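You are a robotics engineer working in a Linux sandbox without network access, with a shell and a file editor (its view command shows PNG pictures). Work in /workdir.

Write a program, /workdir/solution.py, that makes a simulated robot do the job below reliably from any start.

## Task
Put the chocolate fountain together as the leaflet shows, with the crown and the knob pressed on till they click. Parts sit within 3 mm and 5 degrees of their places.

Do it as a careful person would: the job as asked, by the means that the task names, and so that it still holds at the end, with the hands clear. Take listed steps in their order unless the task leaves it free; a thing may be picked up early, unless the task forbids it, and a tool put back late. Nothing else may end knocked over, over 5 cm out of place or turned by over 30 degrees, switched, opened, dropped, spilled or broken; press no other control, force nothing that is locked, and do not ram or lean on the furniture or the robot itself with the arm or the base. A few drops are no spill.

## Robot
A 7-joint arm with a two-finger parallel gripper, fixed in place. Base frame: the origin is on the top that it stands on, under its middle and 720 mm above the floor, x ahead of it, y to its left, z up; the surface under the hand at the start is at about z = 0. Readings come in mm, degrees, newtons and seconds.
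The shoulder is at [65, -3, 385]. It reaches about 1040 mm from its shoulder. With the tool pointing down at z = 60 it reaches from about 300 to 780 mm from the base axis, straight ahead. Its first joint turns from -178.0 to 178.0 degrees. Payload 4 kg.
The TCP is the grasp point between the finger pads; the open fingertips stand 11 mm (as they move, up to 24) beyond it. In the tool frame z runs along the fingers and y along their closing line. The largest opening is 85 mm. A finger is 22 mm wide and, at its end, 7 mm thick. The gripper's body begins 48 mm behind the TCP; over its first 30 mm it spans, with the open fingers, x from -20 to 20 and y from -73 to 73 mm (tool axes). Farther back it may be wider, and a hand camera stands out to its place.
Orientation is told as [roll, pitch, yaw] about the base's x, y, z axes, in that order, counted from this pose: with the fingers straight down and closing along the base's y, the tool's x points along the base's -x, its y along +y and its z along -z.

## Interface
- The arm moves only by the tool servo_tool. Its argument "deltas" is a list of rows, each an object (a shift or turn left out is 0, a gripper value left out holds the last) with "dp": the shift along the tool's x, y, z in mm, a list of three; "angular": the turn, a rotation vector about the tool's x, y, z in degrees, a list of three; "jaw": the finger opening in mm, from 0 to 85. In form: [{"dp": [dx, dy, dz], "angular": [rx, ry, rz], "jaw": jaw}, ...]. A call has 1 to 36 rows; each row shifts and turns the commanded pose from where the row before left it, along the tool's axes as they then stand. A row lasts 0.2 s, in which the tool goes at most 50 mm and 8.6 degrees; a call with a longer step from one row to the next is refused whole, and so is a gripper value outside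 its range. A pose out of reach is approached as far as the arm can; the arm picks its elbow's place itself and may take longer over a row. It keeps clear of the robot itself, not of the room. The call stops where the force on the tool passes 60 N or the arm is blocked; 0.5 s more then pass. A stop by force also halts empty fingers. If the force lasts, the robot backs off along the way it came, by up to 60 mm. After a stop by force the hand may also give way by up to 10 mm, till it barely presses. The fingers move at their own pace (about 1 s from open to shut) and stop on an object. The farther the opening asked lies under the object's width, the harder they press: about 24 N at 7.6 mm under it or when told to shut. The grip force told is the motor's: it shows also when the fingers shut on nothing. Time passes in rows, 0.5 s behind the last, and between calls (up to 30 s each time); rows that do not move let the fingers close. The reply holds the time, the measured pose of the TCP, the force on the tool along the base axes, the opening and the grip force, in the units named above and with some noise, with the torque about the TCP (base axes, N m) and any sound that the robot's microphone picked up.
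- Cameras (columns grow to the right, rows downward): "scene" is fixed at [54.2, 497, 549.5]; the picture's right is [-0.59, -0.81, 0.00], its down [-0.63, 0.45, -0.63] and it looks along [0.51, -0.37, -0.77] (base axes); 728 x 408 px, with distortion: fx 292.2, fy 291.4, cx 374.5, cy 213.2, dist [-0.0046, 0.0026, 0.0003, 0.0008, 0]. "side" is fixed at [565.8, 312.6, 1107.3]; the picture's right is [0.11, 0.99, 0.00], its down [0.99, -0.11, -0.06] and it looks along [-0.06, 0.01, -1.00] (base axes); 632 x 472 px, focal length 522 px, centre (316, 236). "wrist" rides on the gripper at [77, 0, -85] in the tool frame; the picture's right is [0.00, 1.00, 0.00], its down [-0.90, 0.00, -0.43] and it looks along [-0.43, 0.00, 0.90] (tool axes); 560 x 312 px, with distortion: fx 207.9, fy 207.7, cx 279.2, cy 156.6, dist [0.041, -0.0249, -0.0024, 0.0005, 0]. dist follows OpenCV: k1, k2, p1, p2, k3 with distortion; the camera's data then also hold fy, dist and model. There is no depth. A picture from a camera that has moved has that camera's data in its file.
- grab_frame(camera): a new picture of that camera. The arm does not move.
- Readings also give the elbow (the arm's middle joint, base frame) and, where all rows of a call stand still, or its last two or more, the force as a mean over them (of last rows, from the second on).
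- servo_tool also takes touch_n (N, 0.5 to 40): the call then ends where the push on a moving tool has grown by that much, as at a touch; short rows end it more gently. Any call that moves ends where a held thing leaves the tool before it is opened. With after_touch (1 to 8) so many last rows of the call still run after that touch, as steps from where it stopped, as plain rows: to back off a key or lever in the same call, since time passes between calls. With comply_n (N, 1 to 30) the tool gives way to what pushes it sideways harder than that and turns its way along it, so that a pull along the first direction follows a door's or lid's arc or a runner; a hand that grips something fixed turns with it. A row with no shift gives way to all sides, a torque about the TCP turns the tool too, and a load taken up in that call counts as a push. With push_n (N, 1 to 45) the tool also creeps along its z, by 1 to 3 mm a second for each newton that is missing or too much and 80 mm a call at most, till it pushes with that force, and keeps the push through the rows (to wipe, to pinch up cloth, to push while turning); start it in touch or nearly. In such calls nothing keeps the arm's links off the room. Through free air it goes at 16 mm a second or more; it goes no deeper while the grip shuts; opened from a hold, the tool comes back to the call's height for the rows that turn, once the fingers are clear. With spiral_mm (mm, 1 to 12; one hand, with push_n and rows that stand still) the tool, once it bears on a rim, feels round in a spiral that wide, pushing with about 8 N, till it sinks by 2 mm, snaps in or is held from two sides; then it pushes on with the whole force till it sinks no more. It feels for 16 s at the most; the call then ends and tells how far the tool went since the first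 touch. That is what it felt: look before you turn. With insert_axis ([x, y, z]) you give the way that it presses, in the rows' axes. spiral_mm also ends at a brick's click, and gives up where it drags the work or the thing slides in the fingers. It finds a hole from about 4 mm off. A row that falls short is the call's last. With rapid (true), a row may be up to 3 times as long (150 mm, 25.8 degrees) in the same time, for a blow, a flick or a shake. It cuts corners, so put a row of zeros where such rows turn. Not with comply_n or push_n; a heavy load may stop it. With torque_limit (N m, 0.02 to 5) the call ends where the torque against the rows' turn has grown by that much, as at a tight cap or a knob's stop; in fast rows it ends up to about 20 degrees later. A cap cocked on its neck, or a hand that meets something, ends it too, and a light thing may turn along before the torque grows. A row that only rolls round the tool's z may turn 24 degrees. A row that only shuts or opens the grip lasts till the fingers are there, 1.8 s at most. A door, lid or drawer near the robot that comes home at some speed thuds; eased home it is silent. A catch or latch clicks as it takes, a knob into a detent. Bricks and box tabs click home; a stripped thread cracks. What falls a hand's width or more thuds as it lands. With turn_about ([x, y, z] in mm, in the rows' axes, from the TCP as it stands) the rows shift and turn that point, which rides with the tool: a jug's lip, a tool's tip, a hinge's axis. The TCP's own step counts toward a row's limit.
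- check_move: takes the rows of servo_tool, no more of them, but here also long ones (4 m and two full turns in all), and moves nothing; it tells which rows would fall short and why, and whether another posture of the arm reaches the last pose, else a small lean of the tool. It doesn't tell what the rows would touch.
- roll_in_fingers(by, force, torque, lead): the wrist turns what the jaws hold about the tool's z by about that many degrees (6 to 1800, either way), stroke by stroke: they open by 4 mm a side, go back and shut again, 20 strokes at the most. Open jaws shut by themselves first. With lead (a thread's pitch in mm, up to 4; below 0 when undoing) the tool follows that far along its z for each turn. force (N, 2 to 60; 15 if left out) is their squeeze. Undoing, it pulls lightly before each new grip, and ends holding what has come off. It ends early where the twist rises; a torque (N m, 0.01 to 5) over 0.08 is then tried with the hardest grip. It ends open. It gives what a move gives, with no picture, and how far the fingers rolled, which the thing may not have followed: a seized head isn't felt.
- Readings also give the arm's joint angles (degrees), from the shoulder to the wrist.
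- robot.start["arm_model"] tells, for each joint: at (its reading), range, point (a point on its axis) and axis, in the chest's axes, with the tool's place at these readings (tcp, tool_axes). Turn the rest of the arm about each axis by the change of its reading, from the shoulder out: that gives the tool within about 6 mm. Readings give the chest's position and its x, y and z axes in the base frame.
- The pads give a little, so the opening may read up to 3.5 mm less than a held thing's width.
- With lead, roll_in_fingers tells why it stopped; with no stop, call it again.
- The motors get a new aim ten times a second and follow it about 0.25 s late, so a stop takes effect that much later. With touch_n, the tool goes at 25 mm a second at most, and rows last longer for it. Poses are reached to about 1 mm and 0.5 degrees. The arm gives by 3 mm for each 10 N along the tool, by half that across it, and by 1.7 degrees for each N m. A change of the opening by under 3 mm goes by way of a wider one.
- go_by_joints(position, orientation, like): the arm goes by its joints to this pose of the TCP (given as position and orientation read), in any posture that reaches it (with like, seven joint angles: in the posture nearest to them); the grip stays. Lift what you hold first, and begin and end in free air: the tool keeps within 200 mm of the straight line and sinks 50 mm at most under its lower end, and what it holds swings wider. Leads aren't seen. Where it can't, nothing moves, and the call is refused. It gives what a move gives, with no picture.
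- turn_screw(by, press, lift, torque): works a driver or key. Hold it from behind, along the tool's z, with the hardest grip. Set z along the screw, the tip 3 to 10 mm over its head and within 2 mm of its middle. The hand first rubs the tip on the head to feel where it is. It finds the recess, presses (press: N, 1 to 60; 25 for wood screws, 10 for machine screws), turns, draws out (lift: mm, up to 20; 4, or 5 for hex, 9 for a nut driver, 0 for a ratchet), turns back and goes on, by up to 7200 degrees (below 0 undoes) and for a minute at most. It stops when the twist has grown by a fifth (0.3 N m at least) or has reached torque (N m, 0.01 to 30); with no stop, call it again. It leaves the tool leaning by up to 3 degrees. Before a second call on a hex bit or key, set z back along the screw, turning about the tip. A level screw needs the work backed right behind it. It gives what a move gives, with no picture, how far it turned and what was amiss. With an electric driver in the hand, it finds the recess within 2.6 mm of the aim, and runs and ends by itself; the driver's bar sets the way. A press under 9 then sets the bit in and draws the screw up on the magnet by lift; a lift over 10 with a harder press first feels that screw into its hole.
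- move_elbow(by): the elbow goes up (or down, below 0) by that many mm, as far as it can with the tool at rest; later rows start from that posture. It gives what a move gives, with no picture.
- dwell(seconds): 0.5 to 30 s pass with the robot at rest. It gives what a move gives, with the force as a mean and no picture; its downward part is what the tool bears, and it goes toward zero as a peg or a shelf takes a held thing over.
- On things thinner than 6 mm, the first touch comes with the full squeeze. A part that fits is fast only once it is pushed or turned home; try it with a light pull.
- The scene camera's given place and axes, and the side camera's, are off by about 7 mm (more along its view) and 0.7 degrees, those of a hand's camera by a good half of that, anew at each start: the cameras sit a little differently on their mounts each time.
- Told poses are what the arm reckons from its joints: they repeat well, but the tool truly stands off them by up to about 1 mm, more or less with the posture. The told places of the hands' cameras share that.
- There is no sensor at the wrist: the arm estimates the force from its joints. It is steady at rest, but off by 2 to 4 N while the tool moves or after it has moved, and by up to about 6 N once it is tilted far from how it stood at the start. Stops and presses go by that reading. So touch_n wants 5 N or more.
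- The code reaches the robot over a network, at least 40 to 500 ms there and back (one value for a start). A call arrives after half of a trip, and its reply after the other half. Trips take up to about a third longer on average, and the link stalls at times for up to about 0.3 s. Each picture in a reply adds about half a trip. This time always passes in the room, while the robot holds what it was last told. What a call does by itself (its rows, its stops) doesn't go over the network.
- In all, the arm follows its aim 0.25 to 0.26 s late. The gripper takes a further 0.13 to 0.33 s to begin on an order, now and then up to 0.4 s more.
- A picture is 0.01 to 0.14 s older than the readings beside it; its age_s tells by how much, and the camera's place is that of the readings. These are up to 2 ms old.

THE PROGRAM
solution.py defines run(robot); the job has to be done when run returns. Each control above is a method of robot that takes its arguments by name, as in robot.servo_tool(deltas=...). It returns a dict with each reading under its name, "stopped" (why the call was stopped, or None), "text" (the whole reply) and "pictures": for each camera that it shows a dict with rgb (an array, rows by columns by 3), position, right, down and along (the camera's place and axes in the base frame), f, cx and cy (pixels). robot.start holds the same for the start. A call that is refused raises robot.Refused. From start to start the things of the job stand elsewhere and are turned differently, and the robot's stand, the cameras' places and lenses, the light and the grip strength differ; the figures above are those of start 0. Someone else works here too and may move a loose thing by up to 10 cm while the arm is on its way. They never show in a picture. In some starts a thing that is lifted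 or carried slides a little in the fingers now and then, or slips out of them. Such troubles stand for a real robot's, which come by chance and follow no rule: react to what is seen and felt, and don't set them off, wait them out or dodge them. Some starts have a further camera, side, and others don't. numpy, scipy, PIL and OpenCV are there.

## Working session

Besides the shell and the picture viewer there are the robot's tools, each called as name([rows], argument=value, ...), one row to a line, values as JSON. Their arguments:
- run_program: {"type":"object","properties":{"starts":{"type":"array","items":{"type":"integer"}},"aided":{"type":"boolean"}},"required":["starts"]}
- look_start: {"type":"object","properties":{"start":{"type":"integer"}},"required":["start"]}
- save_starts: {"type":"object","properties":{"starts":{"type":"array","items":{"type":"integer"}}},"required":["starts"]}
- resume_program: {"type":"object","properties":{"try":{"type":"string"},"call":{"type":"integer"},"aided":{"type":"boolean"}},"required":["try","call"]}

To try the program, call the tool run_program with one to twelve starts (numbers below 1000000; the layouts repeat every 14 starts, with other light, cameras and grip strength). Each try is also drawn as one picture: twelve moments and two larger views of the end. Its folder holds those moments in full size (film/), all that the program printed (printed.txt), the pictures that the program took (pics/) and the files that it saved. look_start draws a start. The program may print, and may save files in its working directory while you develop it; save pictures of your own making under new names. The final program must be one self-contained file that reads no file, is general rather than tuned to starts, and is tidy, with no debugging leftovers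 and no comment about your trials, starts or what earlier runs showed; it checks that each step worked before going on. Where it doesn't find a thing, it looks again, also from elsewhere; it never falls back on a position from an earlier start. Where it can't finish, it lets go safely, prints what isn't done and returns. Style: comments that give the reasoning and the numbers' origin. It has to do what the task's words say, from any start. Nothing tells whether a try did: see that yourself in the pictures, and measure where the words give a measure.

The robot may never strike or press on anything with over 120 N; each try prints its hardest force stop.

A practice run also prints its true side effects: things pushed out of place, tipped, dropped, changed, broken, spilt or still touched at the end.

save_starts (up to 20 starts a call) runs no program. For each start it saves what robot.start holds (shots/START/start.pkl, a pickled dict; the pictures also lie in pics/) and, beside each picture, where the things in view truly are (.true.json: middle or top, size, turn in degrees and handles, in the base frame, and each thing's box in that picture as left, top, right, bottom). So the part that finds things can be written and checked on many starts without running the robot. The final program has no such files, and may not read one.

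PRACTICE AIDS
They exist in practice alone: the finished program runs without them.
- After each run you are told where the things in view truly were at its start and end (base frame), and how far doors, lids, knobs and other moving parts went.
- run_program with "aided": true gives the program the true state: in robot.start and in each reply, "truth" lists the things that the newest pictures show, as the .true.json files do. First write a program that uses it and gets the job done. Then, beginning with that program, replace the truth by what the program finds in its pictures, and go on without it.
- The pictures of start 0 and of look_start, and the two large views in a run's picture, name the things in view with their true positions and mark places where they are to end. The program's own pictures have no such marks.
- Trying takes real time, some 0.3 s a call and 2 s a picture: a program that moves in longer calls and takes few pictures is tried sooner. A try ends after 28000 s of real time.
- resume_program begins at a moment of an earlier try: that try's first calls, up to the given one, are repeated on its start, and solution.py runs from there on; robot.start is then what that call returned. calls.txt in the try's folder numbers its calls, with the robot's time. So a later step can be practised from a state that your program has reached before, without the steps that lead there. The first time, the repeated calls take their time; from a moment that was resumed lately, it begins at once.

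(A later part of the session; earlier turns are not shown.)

```bash
cd /workdir && cat src/p4_fit.py src/p5_arm.py; cat dev/build.sh dev/tail.py dev/drop.py dev/sub.py dev/dv.py dev/fallen.py; ls runs dev
```

```text
def freedom(shift, tilt=(0, 0, 0), axes=np.eye(3)):
    """The ways a pose may be off, as rows of shift (mm) and turn (degrees), each one standard deviation."""
    rows = np.diag([*shift, *tilt]).astype(float) @ np.kron(np.eye(2), axes.T)
    return rows[np.any(rows != 0, axis=1)]


class Fit:
    """The pose near a guess at which a shape's edges lie on the edges of the pictures.

    quality is the share of the visible outline that lies on an edge, count the number of its points,
    share how much of the outline the best picture shows.
    """

    def __init__(self, shape, guess, pictures, ways, others=(), pivot=None):
        pivot = guess.p if pivot is None else pivot

        def place(q):
            return guess.turned(q @ ways[:, 3:], pivot).shifted(q @ ways[:, :3])

        def trace(q, reach):
            traces = [Trace(shape, place(q), picture, reach, others) for picture in pictures]
            traces = [t for t in traces if len(t.uv) >= 5]
            return traces, [np.stack([t.shift(place(q + d)) for d in np.eye(len(q)) * 0.02], 1) / 0.02 for t in traces]

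        q = np.zeros(len(ways))
        self.pose, self.quality, self.count, self.share, self.traces = guess, 0.0, 0, 0.0, []
        traces, slopes = trace(q, 0)
        if not traces:
            return
        # Reflections make false edges, so the pose is first sought among random tries, in narrowing rounds.
        spread = max(np.percentile(np.linalg.norm(s, axis=1), 80) for s in slopes)
        tries = np.random.default_rng(0).normal(size=(min(60 * 3 ** (len(q) - 1), 2000), len(q)))
        tries[0], scale = 0, 1.0
        while scale * spread > 0.6:
            traces, slopes = trace(q, min(2.5 * scale * spread + 1, 30))
            score = -1.0 * np.sum((q + scale * tries) ** 2, 1)
            for t, slope in zip(traces, slopes):
                width = max(0.2 * scale * spread, 0.7)
                blur = np.exp(-0.5 * ((t.offsets - t.offsets[:, None]) / width) ** 2)
                merit = np.max((t.merit * t.peak)[:, :, None] * blur, axis=1)
                k = np.rint((scale * tries @ slope.T - t.offsets[0]) / t.STEP).astype(int)
                score += merit[np.arange(len(merit)), np.clip(k, 0, len(t.offsets) - 1)].sum(1)
            q, scale = q + scale * tries[score.argmax()], scale * 0.45
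        # Then by least squares on the nearest edges, with less and less weight for those that stay off.
        for tolerance in (1.2, 0.8, 0.6, 0.5):
            traces, slopes = trace(q, 2)
            normal, pull = np.eye(len(q)), -q
            for t, slope in zip(traces, slopes):
                offset, merit = t.match(np.zeros(len(slope)), 1.5 * tolerance)
                weight = merit / (1 + (offset / tolerance) ** 2) ** 2 / EDGE_NOISE ** 2
                normal, pull = normal + slope.T * weight @ slope, pull + slope.T @ (weight * offset)
            q = q + np.linalg.solve(normal, pull)
        self.pose = place(q)
        self.traces, _ = trace(q, 2)
        if self.traces:
            offset, merit = np.concatenate([t.match(np.zeros(len(t.uv)), 0.8) for t in self.traces], 1)
            self.quality, self.count = np.mean(merit * np.exp(-0.5 * (offset / 0.7) ** 2)), len(merit)
            self.share = max(t.share for t in self.traces)


EDGE_NOISE = 0.8  # pixels; more than a single edge scatters, because neighbouring points err alike


def scan(shape, rest, pictures, low, high, slack=0):
    """Likely poses, best first, of a shape that lies like `rest` anywhere in the rectangle from low to high.

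    Every 2 mm the outline is laid over each picture's edges. It is worked out afresh only for each 40 mm tile.
    """
    tiles = np.ceil((np.array(high) - low) / 40).astype(int)
    within = np.stack(np.meshgrid(*[np.arange(-19, 20, 2)] * 2, indexing='ij'), -1)
    total, weight = np.zeros(tiles * 20), np.zeros(tiles * 20)
    for picture in pictures:
        score, share = np.zeros(total.shape, np.float32), np.zeros(total.shape, np.float32)
        for i, j in np.ndindex(*tiles):
            pose = rest.shifted([low[0] + 40 * i + 20, low[1] + 40 * j + 20, 0])
            middle = pose(shape.middle)
            if np.linalg.norm(middle - picture.camera.p) > 520 or angle_between(middle - picture.camera.p, picture.camera.axis) > 55:
                continue
            eye = pose.inverse()(picture.camera.p)
            points, tangents, label = shape.edges(eye)
            keep = np.flatnonzero((label >= 0) & ~shape.hides(points, eye))
            keep = keep[::len(keep) // 70 + 1]
            points = pose(points[keep])
            uv = picture.project(points)
            du, dv = (picture.project(points + 0.1 * tangents[keep] @ pose.R.T) - uv).T
            wanted = np.c_[dv * dv - du * du, -2 * du * dv] / np.maximum(du * du + dv * dv, 1e-12)[:, None]
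            slope = np.stack([picture.project(points + d) - picture.project(points - d) for d in np.eye(3)[:2]]) / 2
            uv = uv + np.tensordot(within, slope, 1)
            seen = picture.shows(uv)
            tile = np.s_[20 * i:20 * i + 20, 20 * j:20 * j + 20]
            score[tile] = np.mean(np.sum(picture.sample(picture.grain, uv) * wanted, -1) * seen, -1)
            share[tile] = seen.mean(-1)
        total += cv2.dilate(score, np.ones((slack + 1, slack + 1), np.uint8))
        weight += share
    score = cv2.GaussianBlur(total / (weight + 0.4), (0, 0), 0.3 * slack + 0.3)
    peaks = np.argwhere((score == cv2.dilate(score, np.ones((9, 9), np.uint8))) & (score > 0.05))
    peaks = peaks[np.argsort(-score[tuple(peaks.T)])]
    return [(score[i, j], rest.shifted([low[0] + 2 * i + 1, low[1] + 2 * j + 1, 0])) for i, j in peaks]


def calibrate(sightings, pictures, mount):
    """The camera's error on the hand, such that each part stands at one place in all pictures of it.

    sightings: for each part its shape and its pose; they are given back with the poses corrected.
    """
    traces = []
    for k, (shape, pose) in enumerate(sightings):
        for picture in pictures:
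            fit = Fit(shape, pose, [picture], freedom((4, 4, 3)))
            if fit.quality > 0.42 and fit.share > 0.6:
                traces.append((k, fit.traces[0]))
    poses = [pose for _, pose in sightings]
    matches = [t.match(np.zeros(len(t.uv)), 0.8) for _, t in traces]
    size = 6 + 2 * len(poses)
    prior = np.r_[1 / np.array([4, 4, 5, 0.4, 0.4, 0.4]) ** 2, np.full(size - 6, 1e-3)]  # as the task states it
    for tolerance in (8, 4, 2, 1, 0.7, 0.7):
        normal, pull = np.diag(prior), -prior * np.r_[mount, np.zeros(size - 6)]
        for (k, t), (offset, merit) in zip(traces, matches):
            camera = t.picture.told * Pose(mount[:3], turn(mount[3:]))
            shift = t.shift(poses[k], camera)
            slope = np.zeros((len(shift), size))
            for i, d in enumerate(np.eye(6) * 0.01):
                slope[:, i] = (t.shift(poses[k], camera * Pose(d[:3], turn(d[3:]))) - shift) / 0.01
            for i, d in enumerate(np.eye(3)[:2] * 0.01):
                slope[:, 6 + 2 * k + i] = (t.shift(poses[k].shifted(d), camera) - shift) / 0.01
            weight = merit / (1 + ((offset - shift) / tolerance) ** 2) ** 2 / EDGE_NOISE ** 2
            normal, pull = normal + slope.T * weight @ slope, pull + slope.T @ (weight * (offset - shift))
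        step = np.linalg.solve(normal, pull)
        mount = mount + step[:6]
        poses = [pose.shifted([*d, 0]) for pose, d in zip(poses, step[6:].reshape(-1, 2))]
    return mount, [(shape, pose) for (shape, _), pose in zip(sightings, poses)]


def brightness(shape, pose, picture):
    """How much whiter a part is than what lies round it: the ratio in their darkest colour."""
    eye = pose.inverse()(picture.camera.p)
    across = np.cross(UP, eye) / max(np.hypot(eye[0], eye[1]), 1e-6)
    middle = np.linspace(0.3, 1, 12)[:, None] * shape.height * UP
    levels = []
    for offsets in (np.array([-2, 0, 2]), np.array([-1, 1]) * (shape.radius + 6)):
        uv = picture.project(pose(middle[:, None] + offsets[:, None] * across)).reshape(-1, 2)
        levels.append(picture.sample(picture.rgb, uv)[picture.shows(uv)].min(1))
    return np.percentile(levels[0], 25) / np.median(levels[1]) if min(map(len, levels)) > 3 else 0.0


def board_turn(pictures, near):
    """The direction of the blue board's sides (degrees, -45 to 45), from its outline seen from above."""
    grid = near + np.stack([*np.meshgrid(*[np.arange(-300, 300, 2.0)] * 2, indexing='ij'), np.zeros((300, 300))], -1)
    votes = np.zeros(grid.shape[:2])
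    for picture in pictures:
        uv = picture.project(grid)
        red, green, blue = picture.sample(picture.rgb, uv).transpose(2, 0, 1)
        votes += picture.shows(uv) * np.where((blue > 1.4 * red) & (blue > 1.15 * green), 1, -1)
    mask = cv2.morphologyEx((votes > 0).astype(np.uint8), cv2.MORPH_OPEN, np.ones((5, 5), np.uint8))
    outlines, _ = cv2.findContours(mask, cv2.RETR_EXTERNAL, cv2.CHAIN_APPROX_NONE)
    if not outlines:
        return 0.0
    return wrap(-cv2.minAreaRect(max(outlines, key=cv2.contourArea))[2], 90)


def best_views(shape, pose, pictures):
    """The one or two pictures that show a part at that pose largest and most completely."""
    worth = [Trace(shape, pose, p, 0).share ** 2 / np.linalg.norm(pose.p - p.camera.p) for p in pictures]
    return [pictures[k] for k in np.argsort(worth)[::-1][:2] if worth[k] > 0.6 * max(worth) > 0]


def console_edges(base, pictures):
    """How much edge the pictures show along the outline of the console, for this pose of the base."""
    traces = [Trace(SHAPES['base'], base, picture, 4) for picture in pictures]
    return sum(np.sum((t.merit * t.peak)[t.label < 0].max(1, initial=0)) for t in traces)


class Trouble(Exception):
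    """A step did not work out; the message says how."""


def hand(azimuth, lean=0):
    """Tool axes with the camera's side toward the azimuth; a lean swings the fingers out under the camera."""
    return turn(UP * azimuth) @ turn([0, -lean, 0]) @ np.diag([1.0, -1.0, -1.0])


class Arm:
    """Moves, grip and pictures. Each move is reckoned from the measured pose, so errors don't add up."""

    def __init__(self, robot):
        self.robot, self.mount, self.heard = robot, np.zeros(6), ''
        self.read(robot.start)
        self.axes = self.tool.R  # the commanded axes, in which the rows are given

    def read(self, reply):
        self.tool = Pose(reply['position'], Rotation.from_euler('xyz', reply['orientation'], True).as_matrix() @ hand(180))
        self.width, self.stopped = reply['width'], reply.get('stopped')
        self.heard += str(reply.get('heard') or '')

    def rows(self, shift, spin, pace):
        """Rows for a straight move, eased in and out, and the commanded axes after them."""
        full = max(np.linalg.norm(shift) / pace, np.linalg.norm(spin) / 8.0, 0.01)  # a row turns 8.6 degrees at most
        shares = np.r_[0.4, np.ones(int(np.ceil(full - 0.8))), 0.4] if full > 1 else np.ones(1)
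        rows, axes = [], self.axes
        for share in shares / shares.sum():
            rows.append({'dp': (share * shift @ axes).tolist(), 'angular': (share * spin @ axes).tolist()})
            axes = turn(share * spin) @ axes
        return rows, axes

    def step(self, shift, spin=np.zeros(3), pace=40, jaw=None, touch=None):
        """Move by a shift and a turn (base axes), at `pace` mm a row. Tells whether it got to the end."""
        rows, axes = self.rows(np.array(shift, float), spin, pace)
        if jaw is not None:
            rows[0]['jaw'] = jaw
        for first in range(0, len(rows), 36):
            self.read(self.robot.servo_tool(deltas=rows[first:first + 36], **({'touch_n': touch} if touch else {})))
            if self.stopped:
                break
        self.axes = axes
        if np.linalg.norm(turn_from(axes, self.tool.R)) > 2.5:
            self.axes = self.tool.R
        return not self.stopped

    def go(self, goal, **options):
        return self.step(goal.p - self.tool.p, turn_from(self.tool.R, goal.R), **options)

    def reaches(self, poses):
        """Whether the arm can go through these poses in straight lines."""
        rows, last = [], self.tool
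        for pose in poses:
            rows.append({'dp': last.inverse()(pose.p).tolist(), 'angular': (turn_from(last.R, pose.R) @ last.R).tolist()})
            last = pose
        return 'would fall short' not in self.robot.check_move(deltas=rows)

    def swing_to(self, goal):
        """Go there by the joints, into the posture with the elbow up and the wrist untwisted."""
        angles = Rotation.from_matrix(goal.R @ hand(180).T).as_euler('xyz', True)
        bearing = azimuth_of(goal.p - SHOULDER)
        like = [bearing, 25, 0, 100, 0, 45, 0]
        self.read(self.robot.go_by_joints(position=goal.p.tolist(), orientation=angles.tolist(), like=like))
        self.axes = self.tool.R if self.stopped else goal.R

    def grip(self, opening):
        self.read(self.robot.servo_tool(deltas=[{'jaw': opening}]))

    def look(self):
        return Picture(self.robot.grab_frame(camera='wrist')['pictures']['wrist'], self.tool, self.width, self.mount)


def box_points(x, y, z):
    return np.stack(np.meshgrid(*[np.linspace(a, b, int((b - a) / 14) + 2) for a, b in (x, y, z)]), -1).reshape(-1, 3)


SHOULDER = np.array([62.0, 0.0, 385.0])
WRIST = 310.0  # from the TCP back to the wrist joint
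CAMERA = Pose([77, 0, -85], np.array([[0, 1, 0], [-0.903, 0, -0.43], [-0.43, 0, 0.903]]).T)
# The hand behind the fingers (tool frame): knuckles, body and wrist, camera, and the boxes on the flange.
HAND_BODY = np.concatenate([box_points((-20, 20), (-73, 73), (-95, -35)), box_points((-45, 45), (-45, 45), (-330, -78)),
                            box_points((38, 98), (-30, 30), (-125, -84)), box_points((38, 85), (-50, 50), (-180, -125)),
                            box_points((-62, -38), (-30, 30), (-135, -85))])
cd /workdir; cat $(ls src/p*.py | LC_ALL=C sort) > dev/final.py; if [ "$1" = final ]; then cp dev/final.py solution.py; else cat dev/final.py dev/tail.py > solution.py; fi; python3 -m pyflakes dev/final.py 2>/dev/null; python3 -c "import ast;ast.parse(open('solution.py').read())"; wc -l dev/final.py


# ---- development logging
import pickle as _pk, time as _tm, traceback as _tb
_LOG = open('log.txt', 'w'); _S = {'truth': {}, 'n': 0, 'pics': 0, 't': 0, 'meta': [], 'last': {}}
_TN = {'base':'chocolate fountain base','basin':'fountain basin','auger':'fountain auger','tower':'fountain tower','largest tier':'largest fountain tier','large tier':'large fountain tier','small tier':'small fountain tier','smallest tier':'smallest fountain tier','crown':'fountain crown','knob':'control knob'}
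def _log(*a): print(*a, file=_LOG, flush=True)
def _v(x, k=1): return '[' + ' '.join(f'{a:.{k}f}' for a in np.ravel(x)) + ']'
def _ps(p): return 'None' if not p else _v(p.p) + ' tilt' + _v(np.degrees(p.axis[:2]))
def _tr(n):
    t = _S['truth'].get(_TN[n])
    if not t: return ''
    c = np.array(t['centre'], float)
    if n == 'base': c -= 32 * heading(t['yaw'] - 90)
    return f" TRUE{_v(c[:2])} z{t['foot_top_z']} yaw{t['yaw'] - 90} tilt{t['tilt']}"
class _Rob:
    def __init__(s, r): s._r = r; s.start = r.start; s.Refused = r.Refused
    def __getattr__(s, k):
        f = getattr(s._r, k)
        def g(**kw):
            _S['n'] += 1; r = f(**kw)
            if 'time_s' in r: _S['t'] = r['time_s']
            if 'position' in r: _S['last'] = r
            if k == 'grab_frame': _S['truth'] = {t['name']: t for t in r.get('truth') or []}
            if r.get('heard'): _log('      HEARD', r['heard'])
            if r.get('stopped') and 'changed by as much' not in r['stopped']: _log('      STOPPED', r['stopped'])
            return r
        return g
def _wrap(cls, name, after=None, before=None):
    f = getattr(cls, name)
    def g(self, *a, **k):
        b = before(self, *a, **k) if before else None
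        r = f(self, *a, **k)
        if after: after(self, r, b, *a, **k)
        return r
    setattr(cls, name, g)
def _step(s, r, b, shift, spin=np.zeros(3), **k):
    l = _S['last']
    _log(f"  #{_S['n']} t{_S['t']:.0f} step{_v(shift)} {k} p{_v(s.tool.p)} err{_v(s.tool.p - b.p - shift)} {_v(turn_from(turn(spin) @ b.R, s.tool.R))} F{_v(l['contact_force'], 0)} w{s.width}", (s.stopped or '')[:60], _v(l['joint angles'], 0) if np.linalg.norm(shift) > 100 else '')
_wrap(Arm, 'step', _step, lambda s, *a, **k: s.tool)
_wrap(Arm, 'grip', lambda s, r, b, o: _log(f"  #{_S['n']} grip {o} w{s.width} g{_S['last']['gripper_force']} moved{_v(s.tool.p - b.p)} F{_v(_S['last']['contact_force'], 0)}"), lambda s, o: s.tool)
def _look(s, r, b):
    r.n = _S['n']; _log(f"  #{_S['n']} LOOK")
    j = _S['job'].scene
    _S['meta'].append(dict(n=_S['n'], tool=(s.tool.p, s.tool.R), w=s.width, mount=s.mount, truth=list(_S['truth'].values()), held=j.held, in_hand=j.in_hand and (j.in_hand.p, j.in_hand.R), built=list(j.built), base=j.base and (j.base.p, j.base.R), loose={n: (p.p, p.R) for n, p in j.loose.items()}))
    _pk.dump(_S['meta'], open('meta.pkl', 'wb'))
_wrap(Arm, 'look', _look)
_wrap(Arm, 'reaches', lambda s, r, b, p: r or _log('  NOT IN REACH'))
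def _fit(s, r, b, shape, guess, pictures, ways, *a, **k):
    if _S.get('quiet'): return
    n = [n for n, x in SHAPES.items() if x is shape][0]
    _log(f"      fit {n} {[getattr(p, 'n', 0) for p in pictures]} q{s.quality:.2f} n{s.count} sh{max([t.share for t in s.traces] + [0]):.2f} {_ps(s.pose)} d{_v(s.pose.p - guess.p)}" + (f" yaw{azimuth_of(s.pose.R[:, 0]):.1f}" if n == 'base' else '') + _tr(n))
_wrap(Fit, '__init__', _fit)
def _q(v):
    _S['quiet'] = v
_wrap(Job, 'learn_mount', lambda s, r, b, *a: (_q(False), _log('MOUNT', _v(s.arm.mount, 2))), lambda *a: _q(True))
_wrap(Scene, 'search_fallen', lambda s, r, b, n, *a: (_q(False), _log('FALLEN', n, r, _ps(s.loose.get(n)), _tr(n))), lambda *a: _q(True))
_wrap(Job, 'fetch', lambda s, r, b, n: _log('TAKEN', n, 'az', s.taken_at, _ps(s.scene.in_hand)), lambda s, n: _log('FETCH', n))
_wrap(Job, 'look_for', None, lambda s, n, *a: (_log('LOOK_FOR', n), print('look_for', n, _S['n'])))
_wrap(Job, 'inspect_fountain', None, lambda s: _log('INSPECT'))
_wrap(Job, 'put_back', None, lambda s: _log('PUT_BACK'))
_wrap(Trouble, '__init__', lambda s, r, b, m: _log('TROUBLE', m))
def _held(s, r, b, p):
    _log('   HELD', _v(s.in_hand.p), 'change', _v(s.in_hand.p - b.p), _v(turn_between(b.axis, s.in_hand.axis)))
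    if np.linalg.norm(s.in_hand.p - b.p) > 2.5: _S.setdefault('gaps', []).append(f'(slid {np.linalg.norm(s.in_hand.p - b.p):.0f})')
_wrap(Scene, 'sight_held', _held, lambda s, p: s.in_hand)
def _lower(s, r, b, *a):
    c = s.scene
    _log('   GAP', round(r, 1), 'az', a[0], 'off', _v(a[1]), 'lateral', _v((s.arm.tool * c.in_hand).p[:2] - c.home(c.held).p[:2])); _S.setdefault('gaps', []).append(f'{c.held[0]}{r:.0f}')
_wrap(Job, 'lower', _lower)
_wrap(Job, '__init__', lambda s, r, b, *a: _S.update(job=s))
_run = run
def run(robot):
    t = _tm.time()
    try: _run(_Rob(robot))
    except Exception: _log(_tb.format_exc()); print(_tb.format_exc()[-600:])
    print(' '.join(_S.get('gaps', [])), f"| calls {_S['n']} sim {_S['t']:.0f}")


# ---- practice: let parts fall on purpose and take pictures
def _drop(s, name, rng, out):
    az = s.fetch(name); arm = s.arm
    az = min(range(-150, 210, 10), key=lambda a: s.placing_cost(name, a))
    goal = s.carrying_pose(az, STEPS[name].stations[0])
    path = [arm.tool] + s.route(goal) + [goal]
    L = [np.linalg.norm(b.p - a.p) for a, b in zip(path, path[1:])]
    f = rng.uniform(0.1, 1.0); at = f * sum(L)
    for a, b, l in zip(path, path[1:], L):
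        if at > l: s.move(b, pace=32); at -= l; continue
        rows, axes = arm.rows(b.p - arm.tool.p, turn_from(arm.tool.R, b.R), 32)
        rows[max(0, int(at / l * len(rows)) - 2)]['jaw'] = STEPS[name].width + 10
        arm.read(arm.robot.servo_tool(deltas=rows[:int(at / l * len(rows)) + 3])); arm.axes = arm.tool.R
        break
    near = (arm.tool * s.in_hand).p; s.held = None
    arm.robot.dwell(seconds=3); arm.step(UP * 20, jaw=85)
    ns = [s.view(near * [1, 1, 0], side).n for side in (0, 50, -50)]
    t = _S['truth'].get(_TN[name]); near2 = []
    if t and t['centre'][2] > 0 and flat_distance(t['centre'], near) > 120:
        near2 = [s.view(np.array(t['centre']) * [1, 1, 0], side).n for side in (0, 50, -50)]
    out.append(dict(name=name, near=near, views=ns, more=near2, truth=t, f=f)); _pk.dump(out, open('drops.pkl', 'wb'))
    print(name[:7], f'{f:.1f}', t and (_v(np.array(t['centre'])[:2] - near[:2], 0), t['tilt'], t['foot_top_z'][0]), end='; ')
    if t and t['centre'][2] > 0: s.loose[name] = Pose([*t['centre'][:2], t['foot_top_z'][0]])
def _practice(s):
    rng = np.random.default_rng(int(abs(s.arm.robot.start['pictures']['scene']['position'][0]) * 1000))
    s.survey(); s.inspect_base(); out = []
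    k = [3, 3, 3, 1, 1, 0][rng.integers(6)]
    names = list(STEPS)
    for name in names[:k]: s.install(s.fetch(name))
    for name in names[k:] if k == 3 else names[k:3] + names[7:]:
        try: _drop(s, name, rng, out)
        except Trouble as e:
            print(name[:7], 'TROUBLE', e, end='; '); s.arm.grip(85); s.held = None
Job.run = _practice
def sub(p, *pairs):
    s=open(p).read()
    for a,b in pairs:
        assert a in s, a
        s=s.replace(a,b)
    open(p,'w').write(s)
def between(p, a, b, new):
    s=open(p).read(); i=s.index(a); j=s.index(b,i); open(p,'w').write(s[:i]+new+s[j:])
import pickle, glob, sys, os
for _f in sorted(glob.glob('/workdir/src/p[1-6]*.py')): exec(compile(open(_f).read(), _f, 'exec'))
E0 = np.array([0.84,-2.34,1.59,-0.16,0.38,0.08])
def load(f, mount=np.zeros(6), w=None):
    d = pickle.load(open(f, 'rb'))
    pic = d['pic']
    if 'p' in d and 'R' in d: tool = Pose(d['p'], d['R'])
    else:
        M = np.array([pic['right'], pic['down'], pic['along']]).T
        Mt = np.array([[0,1,0],[-0.9,0,-0.43],[-0.43,0,0.9]]).T; Mt/=np.linalg.norm(Mt,axis=0)
        R = M@Mt.T; tool = Pose(pic['position']-R@[76.7,-0.2,-83.7], R)
    P = Picture(pic, tool, w or d.get('w') or 85, mount); P.raw = pic['rgb']; P.truth = {t['name']: t for t in d.get('truth') or []}; P.name = f.split('/')[-1][:-4]
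    return P
def show(P, traces=(), s=3, crop=None, mask=True, g=0.7, poses=None):
    im = cv2.resize((255*(P.raw[:,:,::-1]/255.)**g).astype(np.uint8), None, fx=s, fy=s, interpolation=cv2.INTER_CUBIC)
    if mask:
        m = cv2.resize(P.free, None, fx=s, fy=s, interpolation=cv2.INTER_NEAREST)
        cs,_ = cv2.findContours(m, cv2.RETR_LIST, cv2.CHAIN_APPROX_SIMPLE); cv2.drawContours(im, cs, -1, (0,200,255), 1)
    for t in traces:
        if not len(t.uv): continue
        off, m = t.match(np.zeros(len(t.uv)), 1.0)
        for (u,v),o,mm in zip(t.uv,off,m):
            cv2.circle(im, (int(((u+.5)*s-.5)*16), int(((v+.5)*s-.5)*16)), 20, (0,255,0) if mm>0.3 and abs(o)<0.8 else (0,0,255), -1, cv2.LINE_AA, 4)
    if crop == 'auto' and any(len(t.uv) for t in traces):
        uv = np.concatenate([t.uv for t in traces]); a = np.maximum(uv.min(0)-10,0).astype(int); b = (uv.max(0)+10).astype(int)
        im = im[a[1]*s:b[1]*s, a[0]*s:b[0]*s]
    im = im[::-1, ::-1].copy(); cv2.putText(im, P.name, (4,14), 0, 0.5, (0,255,255), 1)
    return im
def hcat(ims):
    h = max(i.shape[0] for i in ims); return np.hstack([np.pad(i, ((0, h - i.shape[0]), (0, 4), (0, 0))) for i in ims])
def vcat(ims):
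    w = max(i.shape[1] for i in ims); return np.vstack([np.pad(i, ((0, 4), (0, w - i.shape[1]), (0, 0))) for i in ims])
def sheet(ims, out, W=1900):
    rows=[]; cur=[]
    for i in ims:
        if cur and sum(c.shape[1]+4 for c in cur)+i.shape[1] > W: rows.append(hcat(cur)); cur=[]
        cur.append(i)
    rows.append(hcat(cur)); cv2.imwrite(out, vcat(rows))
TN = {'base':'chocolate fountain base','basin':'fountain basin','auger':'fountain auger','tower':'fountain tower','largest tier':'largest fountain tier','large tier':'large fountain tier','small tier':'small fountain tier','smallest tier':'smallest fountain tier','crown':'fountain crown','knob':'control knob'}
def truth_pose(P, n):
    t = P.truth.get(TN[n])
    if not t: return None
    c = np.array(t['centre'], float); c[2] = t['foot_top_z'][0]-1.0
    if n == 'base': c -= 32*heading(t['yaw']-90); c[2]=0; return Pose(c,turn(UP*(t['yaw']-90)))
    return Pose(c)
import json
class Run:
    """Pictures of a logged run, by call number."""
    def __init__(s, d):
        s.d = d if d.startswith('/') else '/workdir/runs/' + d
        s.meta = pickle.load(open(s.d + '/meta.pkl', 'rb'))
        files = sorted(f for f in glob.glob(s.d + '/pics/*_wrist.png') if not f.endswith('000_wrist.png'))
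        files.sort(key=lambda f: int(os.path.basename(f).split('_')[0]))
        assert len(files) >= len(s.meta), (len(files), len(s.meta))
        s.files = {m['n']: f for m, f in zip(s.meta, files)}; s.by = {m['n']: m for m in s.meta}
        s.mount = s.meta[-1]['mount']
    def __getitem__(s, n):
        m = s.by[n]; f = s.files[n]; pic = json.load(open(f[:-3] + 'json'))
        pic = pic.get('camera_data', pic); pic['rgb'] = cv2.imread(f)[:, :, ::-1].copy()
        P = Picture(pic, Pose(*m['tool']), m['w'], s.mount); P.raw = pic['rgb']; P.truth = {t['name']: t for t in m['truth']}; P.name = f'{os.path.basename(s.d)} {n}'; P.m = m
        return P
exec(open('/workdir/dev/dv.py').read()); import time
def scene_of(m):
    s=Scene(); s.base=Pose(*m['base']); s.built=list(m['built']); s.loose={n:Pose(*p) for n,p in m['loose'].items()}; return s
for f in sorted(glob.glob('/workdir/runs/013_*/drops.pkl')):
    R=Run(os.path.dirname(f))
    for d in pickle.load(open(f,'rb')):
        t=d['truth']
        if not t or t['centre'][2]<0 or not any(k in d['name'] for k in sys.argv[1].split(',')): continue
        if len(sys.argv)>2 and not eval(sys.argv[2]): continue
        P=[R[n] for n in d['more'] or d['views']]; s=scene_of(P[0].m); near=np.array(t['centre'][:2]) if d['more'] else d['near'][:2]
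        if not os.environ.get('RAW'):
            n0=(d['more'] or d['views'])[0]; C=[]
            for n,m in R.by.items():
                tt=[x for x in m['truth'] if x['name']==t['name']]
                if n>n0 and tt and np.linalg.norm(np.array(tt[0]['centre'])-t['centre'])<1.5 and m['tool'][0][2]>240 and not m['held']:
                    Q=R[n]; b=flat_distance(Q.camera.p,P[0].camera.p)
                    if 70<b<260: C.append((abs(b-140),Q))
            C=[c[1] for c in sorted(C,key=lambda c:c[0])]
            if not C: C=[P[1]]
            far=[c for c in C if flat_distance(c.camera.p,C[0].camera.p)>60]
            P=[P[0],C[0]]+far[:1]
        t0=time.time(); M=[]
        om=Scene.merit
        def mm(self,n,f):
            r=om(self,n,f); M.append((r,f)); return r
        Scene.merit=mm
        C=s.candidates(d['name'],P,(near-140,near+140)); Scene.merit=om; mid=SHAPES[d['name']].middle
        print(f.split('/')[-2][4:],d['name'],'true tilt',t['tilt'],len(P),'|',[(np.round(p(mid)-t['centre']).astype(int).tolist(),round(tilt_of(p)),round(float(max(r for r,x in M if x.pose is p)),2)) for p in C],f'{time.time()-t0:.0f}s',flush=True)
dev:
E.pkl
E2.pkl
a1.py
a2.py
a3.py
build.sh
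drop.py
dv.py
fake.py
fallen.py
final.py
geo.py
held.py
lib.py
lib2.py
mont.py
p6_old.py
pos.pkl
q.py
slides.py
sub.py
t1.py
t10.py
t11.py
t12.py
t13.py
t2.py
t3.py
t4.py
t5.py
t6.py
t7.py
t8.py
t9.py
tail.py
yaw.py

runs:
002_start4
003_start7
004_start7
005_start0
006_start0
007_start0
008_start1
008_start2
008_start3
009_start10
009_start11
009_start12
009_start13
009_start17
009_start2
009_start4
009_start5
009_start6
009_start7
009_start8
009_start9
010_start0
010_start11
010_start8
011_start0
011_start11
011_start3
011_start8
012_start1
012_start10
012_start12
012_start13
012_start14
012_start15
012_start2
012_start4
012_start5
012_start6
012_start7
012_start9
013_start20
013_start21
013_start22
013_start23
013_start24
013_start25
013_start26
013_start27
013_start28
013_start29
013_start30
013_start31
014_start13
014_start14
014_start2
014_start5
015_start13
015_start32
015_start33
015_start34
015_start35
015_start36
015_start37
015_start38
015_start39
015_start5
```

```bash
cd /workdir && ls runs/015_start38 runs/015_start38/film | head -40; grep -E 'GAP|HEARD|TROUBLE|STOPPED|PUT_BACK|FETCH' runs/015_start38/log.txt | head -60; ls start0/pics; cat dev/fake.py
```

```text
runs/015_start38:
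calls.txt
film
film.png
log.txt
meta.pkl
pics
printed.txt
solution.py

runs/015_start38/film:
00_0s.png
01_39s.png
02_65s.png
03_93s.png
04_120s.png
05_152s.png
06_192s.png
07_238s.png
08_297s.png
09_392s.png
10_512s.png
11_700s.png
FETCH basin
   GAP -0.3 az 40 off [0.0 0.0 0.0] lateral [0.3 0.3]
FETCH auger
   GAP 0.1 az 13.57838026103559 off [0.0 0.0 0.0] lateral [1.0 -0.3]
FETCH tower
   GAP 0.2 az 40 off [0.0 0.0 0.0] lateral [0.8 2.0]
FETCH largest tier
   GAP 1.0 az 30 off [0.0 0.0 0.0] lateral [0.7 0.5]
FETCH large tier
      HEARD thud
      STOPPED stopped in row 9: the held thing left the tool; the commanded pose is now the measured one
TROUBLE the large tier slipped out of the fingers
FETCH large tier
   GAP 0.8 az 30 off [0.0 0.0 0.0] lateral [0.2 0.6]
FETCH small tier
   GAP 0.5 az 30 off [0.0 0.0 0.0] lateral [0.9 0.3]
FETCH smallest tier
   GAP -0.0 az 50 off [0.0 0.0 0.0] lateral [0.4 0.5]
FETCH crown
      HEARD thud
      STOPPED stopped in row 7: the held thing left the tool; the commanded pose is now the measured one
TROUBLE the crown slipped out of the fingers
FETCH crown
      HEARD snap
TROUBLE the crown met nothing at its place
PUT_BACK
      HEARD thud
      STOPPED stopped in row 9: the held thing left the tool; the commanded pose is now the measured one
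TROUBLE the crown slipped out of the fingers
FETCH crown
TROUBLE the crown is nowhere to be seen
TROUBLE the crown is nowhere to be seen
TROUBLE the crown is nowhere to be seen
TROUBLE the crown is nowhere to be seen
000_scene.json
000_scene.png
000_side.json
000_side.png
000_wrist.json
000_wrist.png
exec(open('/workdir/dev/final.py').read())
import json,glob,time
TN = {'base':'chocolate fountain base','basin':'fountain basin','auger':'fountain auger','tower':'fountain tower','largest tier':'largest fountain tier','large tier':'large fountain tier','small tier':'small fountain tier','smallest tier':'smallest fountain tier','crown':'fountain crown','knob':'control knob'}
class R:
    start={'position':[400,300,330],'orientation':[0,0,0],'width':85}; Refused=KeyError
    def check_move(s,deltas): return {}
for s in range(14):
    T={}
    for f in glob.glob(f'/workdir/shots/{s}/pics/*.true.json'):
        for t in json.load(open(f))['things']: T[t['name']]=t
    if any(v not in T for v in TN.values()): print(s,'missing'); continue
    j=Job(R()); c_=j.scene; t0=time.time()
    for n,v in TN.items():
        c=np.array(T[v]['centre'],float); c[2]=BOARD
        if n=='base': y=T[v]['yaw']-90; c_.base=Pose((c-32*heading(y))*[1,1,0],turn(UP*y))
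        else: c_.loose[n]=Pose(c)
    j.board=T[TN['auger']]['yaw']-90; out=[]
    for n in STEPS:
        a=j.choose_azimuth(n); p=grip_pose(n,c_.loose[n],a); c=c_.crowding(p,STEPS[n].width+18,n); st=strain(p); ih=p.inverse()*c_.loose.pop(n)
        b=min(j.placing_azimuths(n,a),key=lambda x:j.placing_cost(n,ih,x))
        c_.held,c_.in_hand=n,ih; j.arm.tool=p.shifted(UP*25); j.arm.width=STEPS[n].width; g=j.over_seat(b,STEPS[n].stations[0])
        h=next((h for h in range(110,250,30) if j.is_free(j.route(g,h))),253); er=min(map(elbow_room,poses_along(j.route(g,h)))); h=round(j.route(g,h)[0].p[2]); c_.held=None
        out.append(f"{a}({c:.0f},{st:.0f})>{b:.0f}({j.placing_cost(n,ih,b):.0f})h{j.route(g,h)[0].p[2] if 0 else h}e{er:.0f}"); c_.built.append(n)
    print(s,' '.join(out[:1]+out[3:]),round(time.time()-t0,1))
```

View /workdir/start0/pics/000_scene.png

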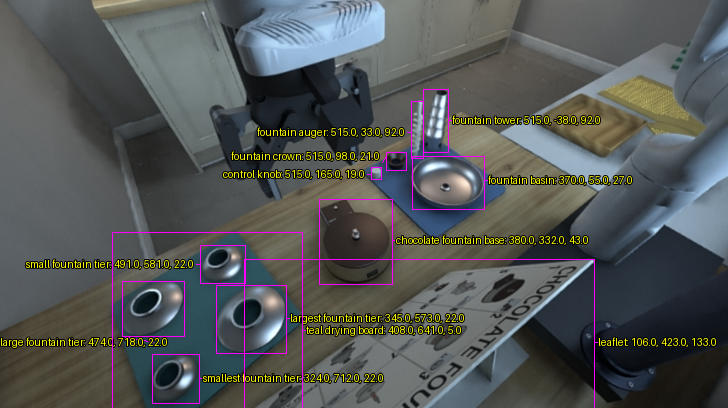

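```bash
cd /workdir && n=$(grep -n 'HEARD snap' runs/015_start38/log.txt | head -1 | cut -d: -f1); sed -n "$((n-45)),$((n+6))p" runs/015_start38/log.txt | cut -c1-210; echo; for s in 5 13 32 33; do grep -B3 -A3 'HEARD snap' runs/015_start$s/log.txt | cut -c1-190 | grep -v fit; echo; done
```

```text
  #250 t366 step[-23.7 108.8 0.0] {'pace': 48, 'jaw': 85} p[528.2 216.4 277.5] err[-0.6 0.9 -0.5] [-0.1 0.1 0.2] F[2 -1 1] w85.1  [34 29 11 95 -4 47 -9]
  #251 LOOK
FALLEN crown True [513.3 137.5 7.3] tilt[-2.0 -0.7]  TRUE[513.0 137.0] z[9.0, 33.0] yaw-4.0 tilt0
FETCH crown
  #253 t374 step[-21.5 -86.6 0.5] {'pace': 48, 'jaw': 85} p[507.0 130.5 278.3] err[0.3 0.7 0.3] [-0.0 0.3 -0.1] F[0 -2 -0] w85.1  
  #254 LOOK
      fit crown [254] q0.50 n93 sh1.00 [513.0 136.7 7.9] tilt[0.0 0.0] d[-0.3 -0.8 -0.1] TRUE[513.0 137.0] z[9.0, 33.0] yaw-4.0 tilt0
      fit crown [254] q0.53 n84 sh0.92 [513.1 136.9 -0.7] tilt[0.0 0.0] d[-0.2 -0.6 -0.0] TRUE[513.0 137.0] z[9.0, 33.0] yaw-4.0 tilt0
      fit crown [254] q0.51 n93 sh1.00 [513.2 136.8 5.7] tilt[-2.2 0.0] d[-0.2 -0.7 -1.6] TRUE[513.0 137.0] z[9.0, 33.0] yaw-4.0 tilt0
  #255 t376 step[1.4 -1.8 -194.2] {'jaw': 71.2} p[508.2 129.1 83.6] err[-0.2 0.4 -0.5] [0.2 -0.3 0.2] F[0 -2 -1] w71.3  [-44 72 -47 124 6 -12 80]
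  #256 LOOK
      fit crown [256] q0.74 n195 sh1.00 [512.8 136.6 8.6] tilt[0.0 0.0] d[-0.2 -0.1 0.6] TRUE[513.0 137.0] z[9.0, 33.0] yaw-4.0 tilt0
      fit crown [256] q0.44 n172 sh0.93 [512.3 135.9 -0.8] tilt[0.0 0.0] d[-0.7 -0.8 -0.1] TRUE[513.0 137.0] z[9.0, 33.0] yaw-4.0 tilt0
      fit crown [256] q0.75 n196 sh1.00 [512.8 136.4 9.2] tilt[0.1 0.5] d[-0.2 -0.3 1.3] TRUE[513.0 137.0] z[9.0, 33.0] yaw-4.0 tilt0
  #257 t378 step[-0.0 -0.6 -36.8] {'pace': 10, 'touch': 10} p[508.1 128.4 47.2] err[-0.1 -0.1 0.4] [-0.2 0.1 0.1] F[2 -2 0] w71.3  
  #258 t380 step[0.1 0.1 -12.4] {'pace': 5, 'touch': 10} p[508.6 128.3 35.3] err[0.4 -0.2 0.5] [-0.2 0.1 -0.4] F[2 0 -1] w71.3  
  #259 LOOK
      fit crown [259] q0.73 n269 sh1.00 [512.7 136.8 8.8] tilt[0.0 0.0] d[-0.1 0.2 0.8] TRUE[513.0 137.0] z[9.0, 33.0] yaw-4.0 tilt0
      fit crown [259] q0.32 n231 sh0.92 [515.2 138.5 -0.3] tilt[0.0 0.0] d[2.4 1.9 0.4] TRUE[513.0 137.0] z[9.0, 33.0] yaw-4.0 tilt0
      fit crown [259] q0.74 n269 sh1.00 [512.4 136.7 9.0] tilt[0.8 0.2] d[-0.4 0.1 0.3] TRUE[513.0 137.0] z[9.0, 33.0] yaw-4.0 tilt0
      fit crown [256, 259] q0.72 n464 sh1.00 [512.7 136.7 8.8] tilt[0.0 0.0] d[0.0 -0.1 0.8] TRUE[513.0 137.0] z[9.0, 33.0] yaw-4.0 tilt0
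      fit crown [256, 259] q0.37 n407 sh0.94 [513.2 135.9 -0.2] tilt[0.0 0.0] d[0.5 -0.9 0.5] TRUE[513.0 137.0] z[9.0, 33.0] yaw-4.0 tilt0
      fit crown [256, 259] q0.73 n464 sh1.00 [512.4 136.7 9.0] tilt[0.8 0.0] d[-0.2 -0.1 0.3] TRUE[513.0 137.0] z[9.0, 33.0] yaw-4.0 tilt0
  #260 grip 0 w53.5 g20.8 moved[0.2 -0.1 0.2] F[2 -1 -2]
  #261 t384 step[0.0 0.0 25.0] {'pace': 8} p[508.0 128.0 60.4] err[-0.8 -0.2 -0.1] [0.0 0.0 0.0] F[2 -3 -3] w53.5  
TAKEN crown az 60 [-12.2 0.0 25.5] tilt[40.4 -0.0]
  #262 t385 step[0.0 0.0 76.3] {'pace': 32} p[507.7 127.7 136.7] err[-0.3 -0.3 0.0] [0.0 0.0 0.0] F[-1 -2 -2] w53.5  
  #263 t388 step[-102.3 208.7 180.3] {'pace': 32, 'jaw': None} p[406.2 336.8 317.5] err[0.8 0.4 0.5] [0.2 0.1 0.2] F[1 -4 -3] w53.5  [6 19 -50 132 -61 -23 59]
  #264 t389 step[-0.8 -0.4 -0.5] {'pace': 25, 'touch': None} p[405.2 336.8 316.4] err[-0.2 0.4 -0.6] [-0.0 -0.2 -0.1] F[0 -3 -1] w53.5  
  #265 LOOK
      fit crown [265] q0.59 n227 sh0.84 [412.1 342.9 290.0] tilt[0.0 0.2] d[-0.4 0.2 0.2] TRUE[412.0 343.0] z[290.0, 314.0] yaw-24.0 tilt0
      fit crown [265] q0.59 n227 sh0.84 [412.1 342.9 290.0] tilt[0.0 0.2] d[-0.4 0.2 0.2] TRUE[412.0 343.0] z[290.0, 314.0] yaw-24.0 tilt0
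      fit crown [265] q0.60 n227 sh0.84 [411.9 342.8 290.1] tilt[0.3 0.7] d[-0.5 0.1 0.4] TRUE[412.0 343.0] z[290.0, 314.0] yaw-24.0 tilt0
   HELD [-12.1 -0.4 25.2] change [0.0 -0.4 -0.3] [-0.0 -0.3 -0.0]
      fit tower [265] q0.65 n29 sh0.24 [412.3 342.0 63.3] tilt[0.0 0.0] d[-0.2 -0.5 -0.0] TRUE[412.0 342.0] z[64.0, 229.0] yaw46.0 tilt0
  #266 t392 step[0.3 -1.1 -45.7] {'pace': 25, 'touch': 8} p[405.8 334.5 271.0] err[0.3 -1.2 0.3] [-0.2 0.1 -0.1] F[-1 -3 -1] w53.5  
  #267 LOOK
      fit crown [267] q0.59 n226 sh0.84 [413.0 340.6 244.8] tilt[0.1 0.1] d[0.4 -0.1 0.2] TRUE[413.0 340.0] z[245.0, 269.0] yaw-24.0 tilt0
      fit crown [267] q0.59 n226 sh0.84 [413.0 340.6 244.8] tilt[0.1 0.2] d[0.4 -0.1 0.3] TRUE[413.0 340.0] z[245.0, 269.0] yaw-24.0 tilt0
      fit crown [267] q0.60 n227 sh0.84 [412.7 340.3 245.1] tilt[1.0 0.9] d[0.1 -0.4 0.5] TRUE[413.0 340.0] z[245.0, 269.0] yaw-24.0 tilt0
   HELD [-11.8 -0.1 25.2] change [0.3 0.3 0.0] [0.0 0.0 0.0]
      fit tower [267] q0.50 n36 sh0.27 [412.7 341.8 63.3] tilt[0.0 0.0] d[0.4 -0.2 0.0] TRUE[412.0 342.0] z[64.0, 229.0] yaw46.0 tilt0
  #268 t394 step[-0.3 1.1 -10.5] {'pace': 4, 'touch': 7} p[405.8 336.5 260.9] err[0.3 0.9 0.4] [-0.1 0.1 -0.2] F[-0 -3 -2] w53.5  
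  #269 t394 step[-0.3 -0.9 -1.9] {'touch': 7} p[405.3 335.2 258.7] err[-0.2 -0.4 -0.3] [0.4 0.0 0.5] F[0 -1 -1] w53.5  
  #270 t395 step[0.2 0.4 -1.2] {'touch': 7} p[405.6 335.4 257.5] err[0.1 -0.2 0.0] [-0.1 0.1 -0.1] F[0 -3 -4] w53.5  
      HEARD snap
  #271 t398 step[-0.1 0.2 -19.0] {'pace': 3, 'touch': 12} p[406.6 336.6 244.5] err[1.1 1.0 6.0] [0.4 -0.8 -0.0] F[-1 -5 10] w53.5  
TROUBLE the crown met nothing at its place
PUT_BACK
  #272 t399 step[0.0 0.0 51.8] {'pace': 32} p[405.7 335.4 289.7] err[-0.9 -1.2 -6.6] [-0.4 0.7 -0.1] F[-0 -2 -7] w53.5  
      HEARD thud
      STOPPED stopped in row 9: the held thing left the tool; the commanded pose is now the measured one

  #210 t322 step[0.6 0.7 -10.8] {'pace': 4, 'touch': 7} p[346.4 402.8 259.8] err[0.5 0.6 -0.8] [-0.2 -0.0 -0.2] F[1 0 0] w52.7  
  #211 t323 step[-0.5 -0.6 -0.7] {'touch': 7} p[345.9 402.0 259.0] err[0.0 -0.2 -0.1] [0.4 -0.0 0.3] F[1 1 1] w52.7  
      HEARD snap
  #212 t325 step[-0.0 0.2 -20.4] {'pace': 3, 'touch': 12} p[345.7 402.5 247.1] err[-0.2 0.3 8.5] [0.2 -0.6 -0.1] F[1 1 1] w52.7 stopped in row 8: the force on the tool changed by as much a 
   GAP 0.6 az 50 off [0.0 0.0 0.0] lateral [0.1 0.4]
  #213 t326 step[0.0 0.0 2.5] {} p[345.5 401.8 247.8] err[-0.2 -0.7 -1.8] [-0.6 0.7 -0.1] F[1 2 -3] w52.7  
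--
  #233 t352 step[-0.1 -0.1 -6.4] {'pace': 4, 'touch': 7} p[460.9 369.5 72.1] err[-0.4 -0.1 0.4] [-0.4 0.1 -0.0] F[2 -1 1] w25.6  
  #234 t353 step[0.4 0.1 -1.9] {'touch': 7} p[462.7 369.4 70.1] err[1.4 -0.2 -0.1] [0.1 -0.5 -0.1] F[0 -2 0] w25.6  
  #235 t354 step[-1.4 0.2 -1.4] {'touch': 7} p[460.1 369.5 69.2] err[-1.2 -0.1 0.5] [0.1 0.0 0.5] F[1 -0 0] w25.6  
      HEARD snap
  #236 t356 step[1.2 0.1 -20.5] {'pace': 3, 'touch': 12} p[461.4 369.5 56.5] err[0.1 -0.1 7.8] [-0.1 0.3 -0.1] F[1 -1 2] w25.6 stopped in row 9: the force on the tool changed by as much a 
   GAP -0.2 az -20 off [0.0 0.0 0.0] lateral [-0.0 -0.1]
  #237 t357 step[0.0 0.0 2.5] {} p[461.4 369.4 56.5] err[0.0 -0.1 -2.5] [0.1 -0.1 -0.1] F[4 1 -4] w25.6  

  #218 t384 step[-1.1 0.3 -10.5] {'pace': 4, 'touch': 7} p[345.7 334.7 260.5] err[-0.1 0.4 -0.2] [0.1 -0.0 -0.2] F[-1 2 -3] w53.1  
  #219 t385 step[0.1 -0.4 -1.3] {'touch': 7} p[345.8 334.4 259.3] err[-0.0 0.1 0.1] [0.1 -0.0 0.3] F[-0 2 -2] w53.1  
      HEARD snap
  #220 t387 step[0.0 -0.1 -20.6] {'pace': 3, 'touch': 12} p[345.9 334.3 246.7] err[0.1 0.0 8.0] [-0.0 -0.4 0.3] F[-2 5 -0] w52.8 stopped in row 9: the force on the tool changed by as much a 
   GAP 0.1 az 20 off [0.0 0.0 0.0] lateral [0.3 0.1]
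  #221 t388 step[0.0 0.0 2.5] {} p[345.3 334.1 247.8] err[-0.6 -0.2 -1.4] [0.0 0.5 -0.3] F[-0 4 -3] w52.8  
--
  #358 t595 step[-0.4 0.1 -7.1] {'pace': 4, 'touch': 7} p[469.7 331.2 72.5] err[0.2 -0.8 -0.3] [-0.0 0.1 0.1] F[1 1 -1] w25.5  
  #359 t596 step[-0.2 0.8 -1.2] {'touch': 7} p[468.9 332.1 71.1] err[-0.6 0.1 -0.2] [-0.0 0.1 -0.4] F[1 0 -1] w25.5  
  #360 t597 step[0.6 -0.1 -1.3] {'touch': 7} p[469.8 332.5 70.2] err[0.3 0.5 0.4] [-0.0 0.1 0.1] F[-0 1 -2] w25.5  
      HEARD snap
  #361 t599 step[-0.3 -0.5 -20.4] {'pace': 3, 'touch': 12} p[470.3 331.9 56.2] err[0.8 -0.1 6.4] [-0.1 -0.3 0.2] F[-0 1 1] w25.5 stopped in row 8: the force on the tool changed by as much a 
   GAP -1.6 az 0 off [0.0 0.0 0.0] lateral [1.0 -0.1]
  #362 t600 step[0.0 0.0 2.5] {} p[470.3 331.9 56.2] err[0.0 0.0 -2.5] [-0.1 -0.1 0.0] F[2 2 -5] w25.5  

  #222 t315 step[0.1 0.6 -9.8] {'pace': 4, 'touch': 7} p[378.9 371.0 260.7] err[-0.1 -0.8 0.5] [0.2 -0.1 0.0] F[-2 -1 0] w53.7  
  #223 t316 step[0.1 0.8 -2.0] {'touch': 7} p[379.0 372.0 258.2] err[0.0 0.2 -0.5] [-0.3 0.3 0.1] F[-2 -1 -1] w53.7  
      HEARD snap
  #224 t318 step[-0.0 -0.2 -20.0] {'pace': 3, 'touch': 12} p[378.8 372.0 246.7] err[-0.2 0.2 8.5] [0.6 -0.4 -0.1] F[-0 0 -1] w53.7 stopped in row 8: the force on the tool changed by as much 
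   GAP 0.6 az 50 off [0.0 0.0 0.0] lateral [0.0 0.5]
  #225 t318 step[0.0 0.0 2.5] {} p[378.8 372.0 247.5] err[0.0 0.0 -1.7] [-0.3 0.4 0.1] F[0 1 -4] w53.7  
--
  #245 t344 step[-0.0 0.4 -7.0] {'pace': 4, 'touch': 7} p[485.4 321.6 71.2] err[-0.7 0.2 -1.0] [0.0 -0.2 -0.2] F[0 2 0] w25.5  
  #246 t345 step[0.7 -0.2 -0.5] {'touch': 7} p[487.0 320.6 71.4] err[0.9 -0.8 0.7] [-0.2 0.3 0.4] F[0 2 -0] w25.5  
  #247 t346 step[-0.9 0.8 -2.2] {'touch': 7} p[485.4 321.8 69.0] err[-0.7 0.4 -0.2] [-0.0 -0.2 -0.2] F[2 2 -1] w25.5  
      HEARD snap
  #248 t348 step[0.7 -0.4 -19.8] {'pace': 3, 'touch': 12} p[486.3 321.7 56.6] err[0.2 0.3 7.4] [-0.1 0.0 -0.2] F[1 3 2] w25.5 stopped in row 8: the force on the tool changed by as much a 
   GAP -0.6 az -30 off [0.0 0.0 0.0] lateral [0.2 0.2]
  #249 t349 step[0.0 0.0 2.5] {} p[486.3 321.7 56.6] err[0.0 0.0 -2.5] [0.0 0.0 0.0] F[3 3 -3] w25.5  

  #225 t388 step[0.6 -1.0 -10.6] {'pace': 4, 'touch': 7} p[346.4 403.7 260.5] err[0.7 -0.0 0.2] [-0.2 -0.4 -0.3] F[0 1 0] w52.8  
  #226 t389 step[-0.7 0.0 -1.7] {'touch': 7} p[345.3 403.6 258.6] err[-0.4 -0.1 -0.2] [0.4 0.1 0.3] F[1 0 1] w52.8  
  #227 t390 step[0.4 0.1 -1.3] {'touch': 7} p[346.3 403.1 257.5] err[0.6 -0.6 0.2] [-0.2 0.2 0.2] F[1 0 0] w52.8  
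      HEARD snap
  #228 t393 step[-0.6 0.6 -19.2] {'pace': 3, 'touch': 12} p[346.1 404.1 246.9] err[0.4 0.4 8.6] [0.2 -0.3 -0.2] F[-1 0 -1] w52.8 stopped in row 8: the force on the tool changed by as much a 
   GAP 0.7 az 50 off [0.0 0.0 0.0] lateral [0.6 0.4]
  #229 t394 step[0.0 0.0 2.5] {} p[345.8 403.3 247.6] err[-0.3 -0.8 -1.8] [-0.2 0.1 0.0] F[-2 -0 -5] w52.8  
--
  #249 t423 step[0.1 0.4 -7.1] {'pace': 4, 'touch': 7} p[461.8 369.2 71.7] err[0.6 -0.7 0.5] [0.1 0.2 0.1] F[0 -0 -1] w25.6  
  #250 t424 step[-0.6 0.7 -2.0] {'touch': 7} p[461.9 370.2 69.7] err[0.7 0.3 -0.0] [0.1 -0.3 0.1] F[1 -0 -1] w25.6  
  #251 t425 step[-0.7 -0.3 -1.5] {'touch': 7} p[460.5 370.0 68.4] err[-0.7 0.1 0.2] [0.1 0.1 -0.2] F[1 0 -2] w25.6  
      HEARD snap
  #252 t427 step[0.7 -0.1 -20.2] {'pace': 3, 'touch': 12} p[462.1 369.9 56.1] err[0.9 -0.0 7.9] [-0.2 0.0 -0.3] F[1 1 0] w25.6 stopped in row 8: the force on the tool changed by as much a 
   GAP -0.1 az -20 off [0.0 0.0 0.0] lateral [0.9 -0.1]
  #253 t428 step[0.0 0.0 2.5] {} p[462.0 369.7 56.2] err[-0.1 -0.2 -2.4] [-0.1 0.0 -0.1] F[4 2 -4] w25.6  
```

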